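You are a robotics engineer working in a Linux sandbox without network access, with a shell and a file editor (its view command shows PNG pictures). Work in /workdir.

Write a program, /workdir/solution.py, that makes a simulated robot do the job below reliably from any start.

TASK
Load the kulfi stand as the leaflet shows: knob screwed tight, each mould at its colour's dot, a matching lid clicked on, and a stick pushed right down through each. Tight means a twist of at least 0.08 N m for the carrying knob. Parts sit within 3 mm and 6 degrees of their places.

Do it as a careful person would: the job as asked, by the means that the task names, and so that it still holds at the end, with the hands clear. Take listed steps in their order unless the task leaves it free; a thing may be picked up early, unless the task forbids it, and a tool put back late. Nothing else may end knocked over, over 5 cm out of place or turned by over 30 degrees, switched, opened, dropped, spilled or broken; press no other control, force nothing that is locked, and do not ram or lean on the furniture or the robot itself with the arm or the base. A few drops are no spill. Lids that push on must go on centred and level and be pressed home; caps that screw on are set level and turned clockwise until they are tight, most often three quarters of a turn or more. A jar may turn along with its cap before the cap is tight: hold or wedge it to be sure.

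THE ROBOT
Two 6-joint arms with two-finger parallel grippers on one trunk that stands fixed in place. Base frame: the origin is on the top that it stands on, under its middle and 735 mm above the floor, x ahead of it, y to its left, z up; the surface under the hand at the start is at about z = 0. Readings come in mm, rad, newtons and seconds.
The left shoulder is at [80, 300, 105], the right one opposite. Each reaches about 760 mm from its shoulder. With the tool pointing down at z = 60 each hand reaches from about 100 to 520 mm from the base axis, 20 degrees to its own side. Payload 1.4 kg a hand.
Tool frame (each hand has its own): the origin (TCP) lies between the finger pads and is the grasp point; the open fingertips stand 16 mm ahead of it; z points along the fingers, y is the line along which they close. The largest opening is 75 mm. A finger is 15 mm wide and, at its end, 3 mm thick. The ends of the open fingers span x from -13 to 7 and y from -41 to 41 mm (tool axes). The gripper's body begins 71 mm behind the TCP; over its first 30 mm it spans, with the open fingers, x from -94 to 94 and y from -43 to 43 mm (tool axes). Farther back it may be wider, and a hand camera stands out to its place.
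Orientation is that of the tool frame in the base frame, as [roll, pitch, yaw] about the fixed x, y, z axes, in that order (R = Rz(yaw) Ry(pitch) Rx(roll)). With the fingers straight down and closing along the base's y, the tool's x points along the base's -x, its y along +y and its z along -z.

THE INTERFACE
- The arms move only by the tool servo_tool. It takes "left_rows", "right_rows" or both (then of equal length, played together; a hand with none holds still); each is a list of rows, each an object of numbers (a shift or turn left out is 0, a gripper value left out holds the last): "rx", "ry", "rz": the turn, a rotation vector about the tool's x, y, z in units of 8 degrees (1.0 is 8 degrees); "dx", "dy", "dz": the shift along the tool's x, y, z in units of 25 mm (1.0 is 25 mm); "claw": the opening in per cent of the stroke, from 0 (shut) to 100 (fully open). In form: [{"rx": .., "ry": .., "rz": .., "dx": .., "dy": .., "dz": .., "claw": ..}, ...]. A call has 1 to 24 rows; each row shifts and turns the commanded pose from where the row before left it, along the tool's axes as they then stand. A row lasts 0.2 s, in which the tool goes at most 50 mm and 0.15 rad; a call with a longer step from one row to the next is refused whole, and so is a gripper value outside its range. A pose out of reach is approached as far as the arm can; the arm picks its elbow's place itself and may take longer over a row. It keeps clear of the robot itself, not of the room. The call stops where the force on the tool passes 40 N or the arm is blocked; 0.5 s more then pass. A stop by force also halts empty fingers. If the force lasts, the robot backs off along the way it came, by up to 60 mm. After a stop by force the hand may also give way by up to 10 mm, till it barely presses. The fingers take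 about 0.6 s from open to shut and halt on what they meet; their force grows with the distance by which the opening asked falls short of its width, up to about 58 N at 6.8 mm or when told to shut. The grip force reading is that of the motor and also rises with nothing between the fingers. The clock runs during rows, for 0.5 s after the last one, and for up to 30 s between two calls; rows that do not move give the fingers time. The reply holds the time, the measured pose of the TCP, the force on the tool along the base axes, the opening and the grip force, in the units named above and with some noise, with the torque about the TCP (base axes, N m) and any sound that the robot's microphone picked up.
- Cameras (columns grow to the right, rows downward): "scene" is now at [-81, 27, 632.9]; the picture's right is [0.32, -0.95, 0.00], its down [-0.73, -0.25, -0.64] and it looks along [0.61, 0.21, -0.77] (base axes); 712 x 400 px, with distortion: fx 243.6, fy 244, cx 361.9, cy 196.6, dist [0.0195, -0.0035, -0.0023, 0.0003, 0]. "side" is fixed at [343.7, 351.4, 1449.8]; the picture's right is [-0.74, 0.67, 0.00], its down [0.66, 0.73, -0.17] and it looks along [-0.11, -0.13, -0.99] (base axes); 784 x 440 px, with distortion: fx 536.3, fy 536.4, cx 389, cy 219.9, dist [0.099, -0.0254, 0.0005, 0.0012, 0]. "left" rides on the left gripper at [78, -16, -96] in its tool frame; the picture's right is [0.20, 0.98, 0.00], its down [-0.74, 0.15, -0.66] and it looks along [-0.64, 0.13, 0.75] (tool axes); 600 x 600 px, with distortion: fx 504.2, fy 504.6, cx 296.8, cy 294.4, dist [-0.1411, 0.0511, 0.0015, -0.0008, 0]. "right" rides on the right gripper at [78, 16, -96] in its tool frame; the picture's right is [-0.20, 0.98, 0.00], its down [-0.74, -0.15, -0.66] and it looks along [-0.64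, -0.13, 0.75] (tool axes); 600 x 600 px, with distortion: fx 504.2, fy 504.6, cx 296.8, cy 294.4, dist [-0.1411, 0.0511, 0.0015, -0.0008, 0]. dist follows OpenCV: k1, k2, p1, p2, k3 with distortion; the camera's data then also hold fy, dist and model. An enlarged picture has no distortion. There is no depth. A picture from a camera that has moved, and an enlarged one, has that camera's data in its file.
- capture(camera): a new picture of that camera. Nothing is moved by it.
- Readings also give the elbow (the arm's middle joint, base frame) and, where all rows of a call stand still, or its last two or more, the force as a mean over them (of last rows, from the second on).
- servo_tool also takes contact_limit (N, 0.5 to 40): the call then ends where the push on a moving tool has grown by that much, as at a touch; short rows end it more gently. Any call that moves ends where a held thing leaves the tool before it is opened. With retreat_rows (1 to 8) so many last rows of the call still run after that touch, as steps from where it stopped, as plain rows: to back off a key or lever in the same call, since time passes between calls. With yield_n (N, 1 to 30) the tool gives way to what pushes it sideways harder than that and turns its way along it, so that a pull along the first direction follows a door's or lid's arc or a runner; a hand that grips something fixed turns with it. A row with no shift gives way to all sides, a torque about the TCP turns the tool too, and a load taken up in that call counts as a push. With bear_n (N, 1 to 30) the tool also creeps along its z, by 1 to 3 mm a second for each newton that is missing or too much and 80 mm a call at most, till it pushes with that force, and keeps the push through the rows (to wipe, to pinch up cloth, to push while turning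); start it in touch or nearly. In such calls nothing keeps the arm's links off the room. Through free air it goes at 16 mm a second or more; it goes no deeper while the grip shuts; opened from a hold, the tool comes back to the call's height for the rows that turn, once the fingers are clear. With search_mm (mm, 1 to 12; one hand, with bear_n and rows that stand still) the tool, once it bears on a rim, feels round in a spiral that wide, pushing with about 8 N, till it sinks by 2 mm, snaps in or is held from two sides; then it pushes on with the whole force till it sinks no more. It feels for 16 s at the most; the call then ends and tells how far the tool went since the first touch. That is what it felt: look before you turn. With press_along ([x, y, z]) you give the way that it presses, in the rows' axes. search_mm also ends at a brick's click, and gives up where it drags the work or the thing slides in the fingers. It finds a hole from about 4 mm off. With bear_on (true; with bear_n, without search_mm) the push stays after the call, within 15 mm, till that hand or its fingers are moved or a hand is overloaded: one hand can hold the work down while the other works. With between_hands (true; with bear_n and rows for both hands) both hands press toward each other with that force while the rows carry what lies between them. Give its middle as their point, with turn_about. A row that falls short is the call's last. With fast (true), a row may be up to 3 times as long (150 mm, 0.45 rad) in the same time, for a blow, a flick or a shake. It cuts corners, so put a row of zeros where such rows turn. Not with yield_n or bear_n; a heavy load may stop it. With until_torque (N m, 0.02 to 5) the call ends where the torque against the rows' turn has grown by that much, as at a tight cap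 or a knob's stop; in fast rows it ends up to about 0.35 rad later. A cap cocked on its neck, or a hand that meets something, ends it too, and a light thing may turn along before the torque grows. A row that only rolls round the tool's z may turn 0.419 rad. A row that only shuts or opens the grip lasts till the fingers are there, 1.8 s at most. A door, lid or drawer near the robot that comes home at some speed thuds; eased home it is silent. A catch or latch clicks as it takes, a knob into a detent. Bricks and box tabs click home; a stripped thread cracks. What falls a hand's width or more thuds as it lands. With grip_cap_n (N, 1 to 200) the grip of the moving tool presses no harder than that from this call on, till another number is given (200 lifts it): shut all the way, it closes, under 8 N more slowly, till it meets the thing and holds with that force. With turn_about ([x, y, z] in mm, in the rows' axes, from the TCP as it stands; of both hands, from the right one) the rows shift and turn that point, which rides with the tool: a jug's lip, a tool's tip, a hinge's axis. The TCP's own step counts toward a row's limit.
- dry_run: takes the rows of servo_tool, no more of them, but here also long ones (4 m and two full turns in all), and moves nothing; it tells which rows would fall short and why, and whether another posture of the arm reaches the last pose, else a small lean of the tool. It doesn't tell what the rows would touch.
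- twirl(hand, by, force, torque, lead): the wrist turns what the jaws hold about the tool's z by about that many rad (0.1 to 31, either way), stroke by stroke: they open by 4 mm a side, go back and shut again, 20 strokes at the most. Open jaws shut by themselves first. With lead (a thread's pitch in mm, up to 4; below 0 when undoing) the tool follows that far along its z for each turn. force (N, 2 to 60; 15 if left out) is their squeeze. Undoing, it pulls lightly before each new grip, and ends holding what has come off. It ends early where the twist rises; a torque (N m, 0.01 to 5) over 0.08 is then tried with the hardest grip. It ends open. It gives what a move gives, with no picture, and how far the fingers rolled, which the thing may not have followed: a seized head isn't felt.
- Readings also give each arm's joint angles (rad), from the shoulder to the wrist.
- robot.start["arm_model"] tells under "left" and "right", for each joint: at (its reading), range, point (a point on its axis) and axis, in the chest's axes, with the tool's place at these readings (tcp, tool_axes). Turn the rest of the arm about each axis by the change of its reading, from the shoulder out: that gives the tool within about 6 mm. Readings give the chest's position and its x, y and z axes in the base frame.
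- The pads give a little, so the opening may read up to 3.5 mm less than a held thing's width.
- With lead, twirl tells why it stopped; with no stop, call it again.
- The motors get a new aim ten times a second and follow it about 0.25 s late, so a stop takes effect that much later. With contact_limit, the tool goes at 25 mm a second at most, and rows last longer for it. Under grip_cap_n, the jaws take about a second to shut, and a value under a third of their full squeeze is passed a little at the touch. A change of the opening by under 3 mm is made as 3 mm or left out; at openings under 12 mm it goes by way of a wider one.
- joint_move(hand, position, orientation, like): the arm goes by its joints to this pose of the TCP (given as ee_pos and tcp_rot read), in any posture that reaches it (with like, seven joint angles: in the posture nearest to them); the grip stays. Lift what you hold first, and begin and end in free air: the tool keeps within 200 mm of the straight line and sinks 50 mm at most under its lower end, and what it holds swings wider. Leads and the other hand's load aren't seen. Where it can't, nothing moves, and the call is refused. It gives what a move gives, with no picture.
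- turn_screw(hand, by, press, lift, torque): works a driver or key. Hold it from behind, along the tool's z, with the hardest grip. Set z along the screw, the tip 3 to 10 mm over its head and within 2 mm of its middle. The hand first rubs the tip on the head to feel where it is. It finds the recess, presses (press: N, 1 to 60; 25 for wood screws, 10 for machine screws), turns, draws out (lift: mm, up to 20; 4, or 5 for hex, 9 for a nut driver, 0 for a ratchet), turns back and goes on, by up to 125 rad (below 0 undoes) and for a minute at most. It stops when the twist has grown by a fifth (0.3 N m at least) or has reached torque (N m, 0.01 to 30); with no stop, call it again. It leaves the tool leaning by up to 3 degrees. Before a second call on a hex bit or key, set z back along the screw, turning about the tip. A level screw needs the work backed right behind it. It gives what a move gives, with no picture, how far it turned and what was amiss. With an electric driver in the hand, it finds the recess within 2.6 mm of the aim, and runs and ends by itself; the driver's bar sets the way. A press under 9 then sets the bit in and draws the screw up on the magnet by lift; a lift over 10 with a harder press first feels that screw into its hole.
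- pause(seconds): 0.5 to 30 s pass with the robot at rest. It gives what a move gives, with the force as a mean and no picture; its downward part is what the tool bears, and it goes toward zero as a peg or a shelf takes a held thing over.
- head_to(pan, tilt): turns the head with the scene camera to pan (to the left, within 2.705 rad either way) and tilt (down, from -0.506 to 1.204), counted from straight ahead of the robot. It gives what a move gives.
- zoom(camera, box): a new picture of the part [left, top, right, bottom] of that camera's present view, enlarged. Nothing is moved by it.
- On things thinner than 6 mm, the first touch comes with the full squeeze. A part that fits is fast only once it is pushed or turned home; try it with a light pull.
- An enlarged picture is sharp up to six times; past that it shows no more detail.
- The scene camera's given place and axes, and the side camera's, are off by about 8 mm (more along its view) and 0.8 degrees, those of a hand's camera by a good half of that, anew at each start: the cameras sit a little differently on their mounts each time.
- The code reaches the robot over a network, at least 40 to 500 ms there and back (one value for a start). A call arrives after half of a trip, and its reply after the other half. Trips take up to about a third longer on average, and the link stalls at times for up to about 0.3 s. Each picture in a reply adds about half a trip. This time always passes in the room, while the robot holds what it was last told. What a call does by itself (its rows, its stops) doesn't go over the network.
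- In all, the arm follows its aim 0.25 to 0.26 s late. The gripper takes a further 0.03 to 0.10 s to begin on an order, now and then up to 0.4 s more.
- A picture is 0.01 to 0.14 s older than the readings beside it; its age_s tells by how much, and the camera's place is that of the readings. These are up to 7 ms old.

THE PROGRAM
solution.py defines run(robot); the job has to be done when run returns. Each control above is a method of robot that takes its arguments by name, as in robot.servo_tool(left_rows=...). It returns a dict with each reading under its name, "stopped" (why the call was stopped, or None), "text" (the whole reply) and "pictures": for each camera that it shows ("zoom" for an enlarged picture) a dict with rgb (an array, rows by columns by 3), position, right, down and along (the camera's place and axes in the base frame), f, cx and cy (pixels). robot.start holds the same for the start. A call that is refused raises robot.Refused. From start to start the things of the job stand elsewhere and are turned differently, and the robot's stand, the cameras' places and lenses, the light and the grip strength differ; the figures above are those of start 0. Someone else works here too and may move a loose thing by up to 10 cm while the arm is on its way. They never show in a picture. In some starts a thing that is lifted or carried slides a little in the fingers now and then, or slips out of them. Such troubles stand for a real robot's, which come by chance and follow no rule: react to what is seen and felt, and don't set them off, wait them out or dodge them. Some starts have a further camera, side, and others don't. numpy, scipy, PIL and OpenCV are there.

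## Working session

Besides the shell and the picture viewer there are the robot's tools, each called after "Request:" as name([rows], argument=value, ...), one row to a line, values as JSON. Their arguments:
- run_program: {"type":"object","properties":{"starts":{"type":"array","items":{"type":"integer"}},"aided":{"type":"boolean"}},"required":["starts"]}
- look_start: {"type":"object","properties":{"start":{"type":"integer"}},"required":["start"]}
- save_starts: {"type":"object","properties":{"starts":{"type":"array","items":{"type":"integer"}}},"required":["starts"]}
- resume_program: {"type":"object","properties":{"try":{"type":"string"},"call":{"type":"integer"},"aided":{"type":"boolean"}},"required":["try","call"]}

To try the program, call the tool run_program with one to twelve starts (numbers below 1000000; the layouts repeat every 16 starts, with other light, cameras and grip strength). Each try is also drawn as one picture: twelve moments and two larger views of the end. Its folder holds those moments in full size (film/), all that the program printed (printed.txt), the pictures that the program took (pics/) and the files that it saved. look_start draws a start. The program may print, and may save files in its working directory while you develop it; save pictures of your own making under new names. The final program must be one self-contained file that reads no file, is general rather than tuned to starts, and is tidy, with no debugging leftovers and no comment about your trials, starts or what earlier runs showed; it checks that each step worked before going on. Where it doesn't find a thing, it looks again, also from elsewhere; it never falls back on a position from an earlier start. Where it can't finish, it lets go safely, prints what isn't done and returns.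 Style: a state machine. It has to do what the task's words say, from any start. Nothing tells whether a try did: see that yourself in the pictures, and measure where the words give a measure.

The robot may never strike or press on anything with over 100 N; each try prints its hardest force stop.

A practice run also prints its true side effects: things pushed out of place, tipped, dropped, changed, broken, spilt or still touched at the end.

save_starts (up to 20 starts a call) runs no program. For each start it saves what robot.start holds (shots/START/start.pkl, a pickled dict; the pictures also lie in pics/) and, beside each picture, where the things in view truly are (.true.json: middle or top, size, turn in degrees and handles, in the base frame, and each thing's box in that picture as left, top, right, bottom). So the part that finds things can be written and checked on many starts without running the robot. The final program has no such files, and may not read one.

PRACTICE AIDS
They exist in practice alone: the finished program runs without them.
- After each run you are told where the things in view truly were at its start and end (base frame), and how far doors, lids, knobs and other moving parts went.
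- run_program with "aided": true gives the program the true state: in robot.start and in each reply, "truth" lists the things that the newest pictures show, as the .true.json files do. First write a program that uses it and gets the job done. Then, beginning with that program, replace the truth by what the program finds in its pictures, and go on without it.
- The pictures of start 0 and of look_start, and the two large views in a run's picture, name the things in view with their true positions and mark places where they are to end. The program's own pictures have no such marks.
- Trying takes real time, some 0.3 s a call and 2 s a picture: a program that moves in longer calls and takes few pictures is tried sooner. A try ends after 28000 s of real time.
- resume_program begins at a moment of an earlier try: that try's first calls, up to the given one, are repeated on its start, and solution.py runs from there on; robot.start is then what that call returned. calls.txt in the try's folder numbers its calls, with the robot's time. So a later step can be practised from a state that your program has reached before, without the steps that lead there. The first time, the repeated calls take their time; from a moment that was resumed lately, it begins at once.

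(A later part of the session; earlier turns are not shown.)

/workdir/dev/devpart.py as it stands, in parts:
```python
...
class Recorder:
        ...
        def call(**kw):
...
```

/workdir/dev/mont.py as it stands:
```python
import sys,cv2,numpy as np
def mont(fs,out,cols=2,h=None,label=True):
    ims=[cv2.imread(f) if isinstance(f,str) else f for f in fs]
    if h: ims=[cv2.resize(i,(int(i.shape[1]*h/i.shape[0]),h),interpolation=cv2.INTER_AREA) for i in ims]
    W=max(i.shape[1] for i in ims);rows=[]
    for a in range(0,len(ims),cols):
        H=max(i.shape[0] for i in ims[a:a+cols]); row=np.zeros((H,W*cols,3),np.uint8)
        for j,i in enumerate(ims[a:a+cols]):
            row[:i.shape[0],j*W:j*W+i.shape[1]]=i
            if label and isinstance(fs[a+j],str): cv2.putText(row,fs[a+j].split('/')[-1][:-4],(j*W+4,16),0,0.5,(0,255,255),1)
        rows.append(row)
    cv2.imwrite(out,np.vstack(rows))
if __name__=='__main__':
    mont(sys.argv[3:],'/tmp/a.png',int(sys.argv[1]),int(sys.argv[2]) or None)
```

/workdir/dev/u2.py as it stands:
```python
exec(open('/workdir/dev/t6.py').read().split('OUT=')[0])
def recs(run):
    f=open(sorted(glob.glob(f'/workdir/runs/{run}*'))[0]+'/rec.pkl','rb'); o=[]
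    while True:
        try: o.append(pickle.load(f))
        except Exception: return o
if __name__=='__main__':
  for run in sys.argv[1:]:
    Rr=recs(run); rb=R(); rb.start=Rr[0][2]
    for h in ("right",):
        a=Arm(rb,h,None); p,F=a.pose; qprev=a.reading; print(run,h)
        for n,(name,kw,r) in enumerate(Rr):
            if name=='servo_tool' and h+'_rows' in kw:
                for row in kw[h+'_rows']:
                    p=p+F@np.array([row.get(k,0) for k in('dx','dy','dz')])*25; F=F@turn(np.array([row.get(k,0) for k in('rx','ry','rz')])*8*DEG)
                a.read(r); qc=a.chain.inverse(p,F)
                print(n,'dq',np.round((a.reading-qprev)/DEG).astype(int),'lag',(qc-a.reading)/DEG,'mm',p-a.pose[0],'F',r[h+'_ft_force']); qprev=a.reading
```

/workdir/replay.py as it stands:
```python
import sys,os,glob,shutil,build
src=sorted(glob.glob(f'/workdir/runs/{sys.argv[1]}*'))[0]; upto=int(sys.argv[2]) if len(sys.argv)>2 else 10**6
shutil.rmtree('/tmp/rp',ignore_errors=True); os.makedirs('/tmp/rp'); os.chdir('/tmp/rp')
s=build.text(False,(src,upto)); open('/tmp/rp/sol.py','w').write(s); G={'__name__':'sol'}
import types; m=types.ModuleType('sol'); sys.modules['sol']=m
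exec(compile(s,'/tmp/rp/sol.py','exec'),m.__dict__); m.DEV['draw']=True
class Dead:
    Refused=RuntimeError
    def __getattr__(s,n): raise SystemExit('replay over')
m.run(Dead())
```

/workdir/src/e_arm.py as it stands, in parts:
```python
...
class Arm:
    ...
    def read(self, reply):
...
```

```bash
cd /workdir && grep -E "part |calib" runs/015_start2/log.txt | tail -21| cut -c1-230; awk -F'|' '$1>=72 && $1<=90' runs/015_start2/log.txt | cut -c1-220 | grep -v "settle"; grep -E "part " runs/015_start9/log.txt | cut -c1-200; grep -E "calib" runs/015_start9/log.txt | tail -1
```

```text
65|92 calib n 30 rms 0.72 stand [ 285.25 -185.99   63.  ] [-0.8  0.1  0.6 -0.4  4.4 -1.6  0.4 -0.2  0.4  1.5  2.   3.9 -5.  -0.4  0.4] [ 0.4 -0.3 -0.1 -0.5  0.9  0.4 -0.2 -0.2  0.1  0.3  0.9 -1.1 -0.2  0.5 -0.6]  levels [10.2  9.4
65|92 calib n 30 rms 0.8 stand [ 285.17 -186.21   63.  ] [-0.7  0.5 -0.4  0.3  4.3 -1.6  0.3 -0.2  0.3  1.8  2.   4.  -5.1 -0.4  0.8] [ 0.4 -0.4 -0.1 -0.5  0.9  0.4 -0.2 -0.2  0.1  0.3  0.9 -1.1 -0.1  0.5 -0.6]  levels [12.3 12.1 
65|92 part pink lid [176.73 277.35  22.51] lean 0.71 err [-7.27  6.35  1.51]
65|92 part pink lid [261.08 267.03  21.28] lean 0.0 err None
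65|92 part orange lid [337.07 280.63  20.22] lean 0.0 err [-4.93  8.63 -0.78]
65|92 part orange lid [173.68 182.2   21.84] lean 0.49 err None
65|92 part green lid [260.51 193.66  21.12] lean 0.0 err [-3.49  6.66  0.12]
65|92 part green lid [338.9  195.9   20.63] lean 0.0 err None
65|92 part green mould [333.37 370.92  55.58] lean 0.0 err [-4.63  8.92 -1.42]
65|92 part pink mould [258.05 368.81  56.88] lean 0.0 err [-4.95  6.81 -0.12]
65|92 part knob [375.09 -64.1   28.77] lean 0.0 err [ 2.09  5.9  -0.23]
65|92 part green mould [255.82 449.99  56.82] lean 0.0 err [-6.18  7.99 -0.18]
65|92 part orange mould [182.01 369.16  57.15] lean 0.0 err [-5.99  8.16  0.15]
65|92 part pink mould [235.82 245.85  21.92] lean 94.59 err None
65|92 part orange mould [180.04 449.33  57.69] lean 0.0 err [-6.96  8.33  0.69]
65|92 part stick [ 302.98 -381.98   68.93] lean 0.55 err [ 4.98  3.02 -1.07]
65|92 part stick [ 372.27 -381.23   69.65] lean 0.42 err [ 4.27  3.77 -0.35]
65|92 part stick [ 348.85 -331.01   69.62] lean 0.47 err [ 0.85  3.99 -0.38]
65|92 part stick [ 280.6  -332.05   69.53] lean 0.56 err [ 2.6   2.95 -0.47]
65|92 part stick [ 384.99 -332.42   70.38] lean 0.67 err None
65|92 part stick [ 369.7  -380.55   70.64] lean 0.66 err [1.7  4.45 0.64]
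72|103    servo r 1 {'grip_cap_n': 30} [373.9, -69.7, 30.3] F [2.4, 1.1, 3.5] T [-0.11, 0.07, 0.08] o 28.0 30.9  
73|105    servo r 8 {'contact_limit': 22} [376.4, -71.7, 55.7] F [-0.6, -0.5, -1.0] T [0.01, -0.01, -0.01] o 28.0 30.2  
73|105      truth carrying knob (375.0, -70.0, 54.0) 0 -90.0
74|105 see knob True sup 0.94 [375.85 -65.26  38.52] lean 0.56 d [0.23 0.09 1.6 ]
74|105 hold [-0.57 -0.02 -1.29] [  0.07  -0.38 -57.29]
74|105 bring knob cost 23.68
75|108    servo r 9  [315.4, -163.1, 168.3] F [7.7, 2.6, 3.6] T [0.08, -0.01, 0.07] o 28.0 31.3  
75|108      truth carrying knob (313.0, -161.0, 167.0) 5 -95.0
76|109    servo r 3  [285.6, -190.7, 165.6] F [2.1, 1.2, 1.4] T [0.02, -0.02, -0.03] o 28.0 31.1  
76|109      truth carrying knob (284.0, -188.0, 165.0) 1 -97.0
77|109 see knob True sup 0.86 [ 285.78 -185.54  147.92] lean 0.12 d [-0.26 -0.19 -0.15]
77|109 hold [-0.54 -0.   -1.35] [  0.09  -0.4  -57.29]
78|109      truth carrying knob (283.0, -188.0, 165.0) 1 -97.0
78|109 see check stand sup 0.83 [ 284.43 -188.05   63.03] lean 0.14 d [-0.74 -1.83  0.03]
79|110    servo r 1  [283.7, -194.3, 163.2] F [2.9, 2.2, 0.6] T [-0.04, 0.0, -0.03] o 28.0 30.6  
79|110      truth carrying knob (282.0, -192.0, 162.0) 0 -97.0
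80|110 see knob True sup 0.85 [ 283.6  -189.05  145.6 ] lean 0.47 d [-0.39 -0.02 -0.09]
80|110 hold [-0.55 -0.01 -1.34] [  0.11  -0.38 -57.29]
81|111    servo r 1  [283.0, -193.6, 162.5] F [6.2, 3.2, 2.7] T [-0.1, 0.05, 0.06] o 28.0 30.9  
81|111      truth carrying knob (281.0, -192.0, 162.0) 0 -97.0
82|112    servo r 1  [283.6, -194.8, 162.8] F [-0.8, 0.6, -0.3] T [-0.03, 0.04, -0.02] o 28.0 30.7  
82|112      truth carrying knob (282.0, -193.0, 162.0) 0 -97.0
83|112    servo r 1  [284.0, -194.2, 162.6] F [1.0, 0.5, -0.1] T [-0.08, -0.01, -0.01] o 28.0 30.3  
84|113    servo r 1  [284.1, -193.5, 162.2] F [1.3, 0.6, 0.7] T [-0.03, 0.03, 0.0] o 28.0 31.1  
84|113      truth carrying knob (282.0, -192.0, 161.0) 0 -97.0
85|114    servo r 3 {'contact_limit': 22} [285.0, -193.4, 157.5] F [2.5, 2.3, 3.5] T [-0.12, 0.04, 0.01] o 28.0 30.8  
85|114      truth carrying knob (283.0, -192.0, 157.0) 1 -97.0
86|114 see knob True sup 0.86 [ 285.2  -188.04  139.57] lean 0.5 d [-0.4  -0.09 -0.46]
86|114 hold [-0.56 -0.02 -1.33] [  0.08  -0.38 -57.29]
86|114 entered [ 0.52 -0.26  9.24]
86|114 TROUBLE the knob did not go in
86|114 STATE recover
87|117    pause r 0 {'seconds': 1.5} [284.9, -193.3, 157.4] F [0.8, 0.5, 3.1] T [-0.14, 0.05, 0.04] o 28.0 30.3  
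88|118    servo r 5 {'contact_limit': 22} [285.5, -193.2, 167.5] F [-1.6, -0.2, -2.2] T [0.01, -0.06, -0.01] o 28.0 30.3  
88|118      truth carrying knob (284.0, -191.0, 167.0) 1 -97.0
88|118 STATE choose
88|118 STATE knob
88|118 bring knob cost 20.11
89|119    servo r 1  [284.9, -192.3, 166.0] F [3.7, 1.8, 4.5] T [-0.04, 0.04, 0.06] o 28.0 30.0  
89|119      truth carrying knob (283.0, -191.0, 165.0) 1 -97.0
90|119 see knob True sup 0.85 [ 285.16 -187.53  148.13] lean 0.41 d [-0.19 -0.67 -0.4 ]
90|119 hold [-0.56 -0.02 -1.34] [  0.09  -0.39 -57.29]
67|124 part orange lid [360.24 307.64  20.34] lean 0.0 err [-2.76  0.64 -0.66]
67|124 part pink lid [285.74 285.46  21.13] lean 0.0 err None
67|124 part pink lid [206.71 285.24  21.29] lean 0.0 err [-2.29  0.24  0.29]
67|124 part green lid [285.75 200.31  21.1 ] lean 0.0 err [-2.25  0.31  0.1 ]
67|124 part green lid [364.86 200.84  20.19] lean 0.0 err None
67|124 part pink mould [286.54 375.08  57.04] lean 0.0 err [-1.46  0.08  0.04]
67|124 part green mould [361.43 375.94  56.35] lean 0.0 err [-1.57  0.94 -0.65]
67|124 part knob [370.21 -72.36  28.9 ] lean 0.0 err [-2.79 -2.36 -0.1 ]
67|124 part green mould [286.2  455.53  57.35] lean 0.0 err [-1.8   0.53  0.35]
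67|124 part orange mould [210.39 376.45  57.1 ] lean 0.0 err [-2.61  1.45  0.1 ]
67|124 part pink mould [407.05 514.5   22.62] lean 97.38 err None
67|124 part orange mould [122.76 433.26  15.63] lean 82.03 err [-4.24  0.26 -0.37]
67|124 part stick [ 363.25 -388.82   69.19] lean 0.49 err [-4.75 -3.82 -0.81]
67|124 part stick [ 342.98 -338.89   69.1 ] lean 0.28 err [-5.02 -3.89 -0.9 ]
67|124 part stick [ 272.39 -338.99   69.81] lean 0.35 err [-5.61 -3.99 -0.19]
67|124 part stick [ 224.22 -389.37   69.26] lean 0.34 err [-3.78 -4.37 -0.74]
67|124 calib n 33 rms 0.66 stand [ 278.97 -193.11   63.  ] [-0.6  0.7 -0.6  1.5  0.9  1.6  0.3 -0.5  0.1 -0.8 -0.4 -4.7  1.2 -0.1  0.6] [ 0.4 -0.2 -0.1 -0.6 -1.8  1.9  0.4 -0.2 -0.   0.6 -1.9  1.6 -7.3  0.1 -0.2]  levels [12.1 11.2 11.3 12.1 12.3 12.  11.4 12.3 12.1 11.9]
```

```bash
cd /workdir && python3 replay.py 015_start2 66 2>&1 | tail -1; grep -E "see (discover|stick|pink m)|vivid" /tmp/rp/log.txt | grep -vE "discover lid" | cut -c1-170 | awk -F'|' '$1>30' | head -90
```

```text
replay over
34|45 see discover mould orange 0.40 False sup 0.47 [422.96  40.59  12.1 ] lean 1.48 d [ 1.32 -0.19  0.08]
34|45 see discover mould orange 0.38 False sup 0.4 [456.76  89.12  -0.47] lean 1.08 d [-1.36  1.04 -0.48]
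34|45 see discover mould pink 0.37 False sup 0.2 [214.07 259.54  -6.22] lean 0.9 d [ 5.92 -0.16 -6.23]
34|45 see discover mould orange 0.36 False sup 0.36 [492.49  76.21  11.37] lean 0.75 d [ 0.54 -1.08 -0.63]
34|45 see discover mould None 0.36 False sup 0.0 [307.5 -50.   12. ] lean 0.0 d [0. 0. 0.]
34|45 see discover mould orange 0.35 False sup 0.33 [463.84  86.31  11.14] lean 0.32 d [-0.91  1.26 -0.86]
34|45 see discover mould orange 0.35 False sup 0.23 [242.63 271.05  14.97] lean 0.76 d [-2.7   0.56  2.96]
34|45 see discover mould orange 0.33 False sup 0.26 [264.54 270.25  -2.87] lean 2.44 d [ 1.35 -1.61 -2.91]
34|45 see discover mould pink 0.31 False sup 0.15 [201.23 263.53   7.12] lean 1.27 d [ 2.12  0.59 -4.89]
34|45 see discover mould orange 0.31 False sup 0.36 [462.58  11.31  11.95] lean 0.8 d [-0.39  1.72 -0.06]
34|45 see discover mould green 0.30 False sup 0.16 [211.38 207.15  -6.74] lean 0.68 d [ 4.3  -2.53 -6.75]
34|45 see discover mould None 0.29 False sup 0.0 [322.5 -67.5  12. ] lean 0.0 d [0. 0. 0.]
34|45 see discover mould orange 0.28 False sup 0.3 [454.27  24.62  -0.5 ] lean 1.07 d [ 2.01  1.32 -0.51]
34|45 see discover mould None 0.55 False sup 0.0 [ 449.12 -209.12   16.91] lean 83.5 d [0. 0. 0.]
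34|45 see discover mould None 0.49 False sup 0.0 [ 375.93 -233.19   16.91] lean 83.5 d [0. 0. 0.]
34|45 see discover mould orange 0.48 False sup 0.51 [476.63 -66.77  21.36] lean 88.32 d [ 0.7  -2.3   0.68]
34|45 see discover mould None 0.47 False sup 0.0 [ 504.12 -274.12   16.91] lean 83.5 d [0. 0. 0.]
34|45 vivid orange 0.44
34|45 see discover mould orange 0.44 False sup 0.68 [ 453.   -247.21   19.09] lean 83.71 d [ 0.55 -1.52  2.02]
34|45 see discover mould None 0.40 False sup 0.0 [ 489.12 -256.62   16.91] lean 83.5 d [0. 0. 0.]
34|45 see discover mould None 0.40 False sup 0.0 [ 432.36 -223.72   16.91] lean 83.5 d [0. 0. 0.]
34|45 see discover mould None 0.40 False sup 0.0 [ 392.5  -234.71   16.91] lean 83.5 d [0. 0. 0.]
34|45 see discover mould orange 0.38 False sup 0.49 [ 445.81 -218.08   16.68] lean 83.51 d [ 0.38  0.58 -0.24]
34|45 see discover mould orange 0.38 False sup 0.28 [397.27 345.15  14.54] lean 80.69 d [-0.51  0.17 -0.18]
34|45 see discover mould None 0.38 False sup 0.0 [ 414.07 -233.19   16.91] lean 83.5 d [0. 0. 0.]
34|45 see discover mould orange 0.38 False sup 0.58 [ 453.43 -282.85   16.7 ] lean 84.37 d [-0.77 -0.41 -0.88]
34|45 see discover mould None 0.37 False sup 0.0 [ 455.88 -336.62   16.91] lean 83.5 d [0. 0. 0.]
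34|45 see discover mould orange 0.36 False sup 0.52 [400.78 275.53  18.88] lean 84.58 d [0.34 0.78 1.13]
34|45 see discover mould None 0.36 False sup 0.0 [ 366.28 -232.36   16.91] lean 83.5 d [0. 0. 0.]
34|45 see discover mould orange 0.35 False sup 0.38 [277.16 329.92  23.65] lean 90.11 d [3.86 0.67 1.56]
37|55 see discover mould orange 0.32 False sup 0.18 [287.25 253.76  -3.63] lean 0.25 d [ 2.29  1.06 -3.63]
37|55 vivid pink None
37|55 see discover mould pink 0.41 False sup 0.83 [304.71 544.18  24.9 ] lean 93.25 d [-3.81  2.96  0.35]
37|55 see discover mould green 0.34 False sup 0.0 [350.88 459.12  16.91] lean 83.5 d [0. 0. 0.]
37|55 vivid orange 0.63
37|55 see discover mould orange 0.34 False sup 0.73 [494.34   9.68  30.36] lean 93.18 d [ 6.76 -4.    5.87]
37|55 vivid pink 0.61
37|55 see discover mould pink 0.32 True sup 0.86 [203.36 214.89  25.52] lean 94.59 d [ 3.32  0.85 -0.08]
37|55 see discover mould green 0.31 False sup 0.56 [356.57 469.     8.07] lean 73.18 d [-2.84  1.17 -0.91]
37|55 see discover mould orange 0.31 False sup 0.62 [469.38  15.29  29.09] lean 93.01 d [ 4.37 -3.4   4.72]
40|61 see pink mould True sup 0.82 [255.29 369.04   8.53] lean 2.18 d [ 1.1  -1.18 -2.76]
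40|61 vivid pink 0.65
40|61 see discover mould pink 0.45 True sup 0.68 [332.66 453.93   7.55] lean 1.45 d [-8.96 -1.78  7.54]
40|61 vivid pink 0.65
40|61 see discover mould pink 0.41 True sup 0.73 [328.21 450.49  10.84] lean 1.61 d [-0.53  0.6  -1.18]
40|61 vivid orange 0.22
40|61 see discover mould orange 0.35 False sup 0.63 [404.15 360.44  18.65] lean 85.84 d [ 0.23 -1.16 -0.09]
40|61 see discover mould orange 0.29 False sup 0.38 [265.9 334.7  20.5] lean 86.1 d [-4.12 -3.44  1.55]
40|61 see discover mould orange 0.28 False sup 0.35 [254.38 310.28  18.04] lean 84.87 d [-0.22  2.29  0.06]
43|69 vivid pink 0.66
43|69 see discover mould pink 0.48 True sup 0.73 [329.26 451.61   7.83] lean 1.68 d [-6.96 -5.56  7.81]
43|69 vivid pink 0.65
43|69 see discover mould pink 0.40 True sup 0.72 [328.22 450.77   8.73] lean 1.95 d [ 2.2   1.16 -3.3 ]
43|69 vivid orange 0.82
43|69 see discover mould orange 0.36 True sup 0.73 [178.9  450.25   9.63] lean 1.01 d [ 2.19 -7.17  9.62]
49|75 see pink mould True sup 0.77 [256.17 367.28   9.28] lean 1.14 d [-1.96 -1.46  0.48]
53|81 vivid stick 0.37 0.1
53|81 see discover stick wood 0.53 False sup 0.72 [481.24 -24.02  11.09] lean 0.53 d [-6.71 -1.24 -0.91]
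53|81 see discover stick wood 0.45 False sup 0.36 [ 489.55 -264.85   12.  ] lean 0.18 d [-0.33  0.28  0.  ]
53|81 see discover stick wood 0.38 False sup 0.39 [ 470.2  -251.52   12.  ] lean 0.37 d [-0.    0.67  0.  ]
53|81 see discover stick wood 0.35 False sup 0.52 [483.97 -74.95  12.01] lean 0.77 d [ 1.54 -0.72  0.  ]
53|81 vivid stick 0.5 0.1
53|81 see discover stick wood 0.30 False sup 0.75 [470.11 -26.49  13.14] lean 0.8 d [8.05 1.68 1.13]
56|84 see discover stick wood 0.36 False sup 0.38 [498.99  88.73  11.96] lean 0.39 d [ 1.18 -1.03 -0.04]
56|84 vivid stick 0.44 0.29
56|84 see discover stick wood 0.32 False sup 0.64 [ 503.19 -123.3    12.96] lean 0.83 d [8.54 2.46 0.96]
56|84 see discover stick wood 0.30 False sup 0.37 [483.42  72.78  12.  ] lean 0.4 d [ 1.21  0.01 -0.  ]
59|88 vivid stick 1.0 0.43
59|88 see discover stick wood 0.54 True sup 0.99 [ 303.09 -383.08   11.71] lean 0.44 d [ 0.64 -0.15 -0.29]
59|88 vivid stick 0.88 0.38
59|88 see discover stick wood 0.53 True sup 0.89 [ 371.46 -381.35   12.22] lean 0.39 d [ 1.57 -0.97  0.22]
59|88 see discover stick wood 0.50 False sup 0.58 [ 256.33 -405.38   12.  ] lean 0.16 d [-3.55  2.23  0.  ]
59|88 vivid stick 1.0 0.43
59|88 see discover stick wood 0.48 True sup 0.96 [ 350.12 -331.52   12.19] lean 0.38 d [ 2.73 -1.15  0.19]
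59|88 vivid stick 0.99 0.56
59|88 see discover stick wood 0.47 True sup 0.98 [ 281.89 -333.03   11.89] lean 0.41 d [-0.57 -0.12 -0.11]
59|88 vivid stick 0.0 0.59
59|88 see discover stick wood 0.46 False sup 0.99 [ 240.37 -390.82   12.  ] lean 0.36 d [-1.9   1.95 -0.  ]
59|88 vivid stick 0.06 0.29
59|88 see discover stick wood 0.44 False sup 0.72 [ 391.51 -390.14   11.98] lean 0.1 d [-0.97 -0.05 -0.02]
59|88 vivid stick 0.34 0.46
59|88 see discover stick wood 0.44 False sup 0.86 [ 361.44 -334.83   10.47] lean 0.82 d [-11.68   3.22  -1.53]
62|90 see stick True sup 0.98 [ 303.81 -383.27   11.56] lean 0.5 d [ 0.62 -0.13 -0.15]
62|90 see stick True sup 0.92 [ 372.27 -381.65   12.16] lean 0.42 d [ 0.7  -0.26 -0.06]
62|90 see stick True sup 0.98 [ 351.32 -332.1    12.08] lean 0.4 d [ 1.07 -0.55 -0.11]
62|90 see stick True sup 0.9 [ 282.18 -333.21   11.9 ] lean 0.43 d [ 0.23 -0.15  0.02]
62|90 see discover stick wood 0.43 False sup 0.51 [ 474.77 -379.51   11.76] lean 0.43 d [-2.89  0.09 -0.25]
62|90 vivid stick 0.75 0.53
62|90 see discover stick wood 0.43 True sup 0.63 [ 384.49 -332.87   12.88] lean 0.67 d [7.49 0.08 0.88]
62|90 vivid stick 0.91 0.54
```

```bash
cd /workdir && ls runs/015_start2/pics | head -50 | tr '\n' ' '; python3 - <<'E'
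exec(open('/workdir/dev/u2.py').read().split("if __name__")[0])
Rr=recs('015_start2')
print([(n,r[2]['pictures']['zoom']['file']) for n,r in enumerate(Rr[:66]) if r[0]=='zoom'])
E
```

```text
000_left.json 000_left.png 000_right.json 000_right.png 000_scene.json 000_scene.png 000_side.json 000_side.png 007_zoom.json 007_zoom.png 008_zoom.json 008_zoom.png 009_zoom.json 009_zoom.png 010_zoom.json 010_zoom.png 011_zoom.json 011_zoom.png 015_zoom.json 015_zoom.png 017_zoom.json 017_zoom.png 020_zoom.json 020_zoom.png 022_zoom.json 022_zoom.png 025_zoom.json 025_zoom.png 027_zoom.json 027_zoom.png 033_zoom.json 033_zoom.png 035_zoom.json 035_zoom.png 038_zoom.json 038_zoom.png 040_zoom.json 040_zoom.png 041_zoom.json 041_zoom.png 044_zoom.json 044_zoom.png 045_zoom.json 045_zoom.png 048_zoom.json 048_zoom.png 049_zoom.json 049_zoom.png 052_zoom.json 052_zoom.png [(6, 'pics/006_zoom.png'), (7, 'pics/007_zoom.png'), (8, 'pics/008_zoom.png'), (9, 'pics/009_zoom.png'), (10, 'pics/010_zoom.png'), (13, 'pics/013_zoom.png'), (15, 'pics/015_zoom.png'), (17, 'pics/017_zoom.png'), (19, 'pics/019_zoom.png'), (21, 'pics/021_zoom.png'), (23, 'pics/023_zoom.png'), (27, 'pics/027_zoom.png'), (29, 'pics/029_zoom.png'), (31, 'pics/031_zoom.png'), (33, 'pics/033_zoom.png'), (34, 'pics/034_zoom.png'), (36, 'pics/036_zoom.png'), (37, 'pics/037_zoom.png'), (39, 'pics/039_zoom.png'), (40, 'pics/040_zoom.png'), (42, 'pics/042_zoom.png'), (43, 'pics/043_zoom.png'), (45, 'pics/045_zoom.png'), (46, 'pics/046_zoom.png'), (48, 'pics/048_zoom.png'), (49, 'pics/049_zoom.png'), (52, 'pics/052_zoom.png'), (53, 'pics/053_zoom.png'), (55, 'pics/055_zoom.png'), (56, 'pics/056_zoom.png'), (58, 'pics/058_zoom.png'), (59, 'pics/059_zoom.png'), (61, 'pics/061_zoom.png'), (62, 'pics/062_zoom.png'), (64, 'pics/064_zoom.png'),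 (65, 'pics/065_zoom.png')]
```

```bash
cd /workdir && cat > dev/views.py <<'E'
# montage of the zoom pictures of given calls: views.py RUN COLS HEIGHT call...
import sys,subprocess,glob,os,pickle
run=sorted(glob.glob(f'/workdir/runs/{sys.argv[1]}*'))[0]; f=open(run+'/rec.pkl','rb'); old=[]
while True:
    try: old.append(pickle.load(f))
    except Exception: break
pics=sorted(glob.glob(run+'/pics/*_zoom.png'),key=lambda f:int(os.path.basename(f).split('_')[0])); out=[]
for n in map(int,sys.argv[4:]):
    p=old[n][2]['pictures']['zoom']['file']
    if not os.path.isabs(p): p=pics[-sum('zoom' in o[2].get('pictures',{}) and not os.path.isabs(o[2]['pictures']['zoom']['file']) for o in old[n:])]
    out.append(p)
subprocess.run(['python3','/workdir/dev/mont.py',sys.argv[2],sys.argv[3]]+out)
E
python3 dev/views.py 015_start2 4 400 34 37 40 43 46 49 53 56 59 62 65 10
```

```text
(no output)
```

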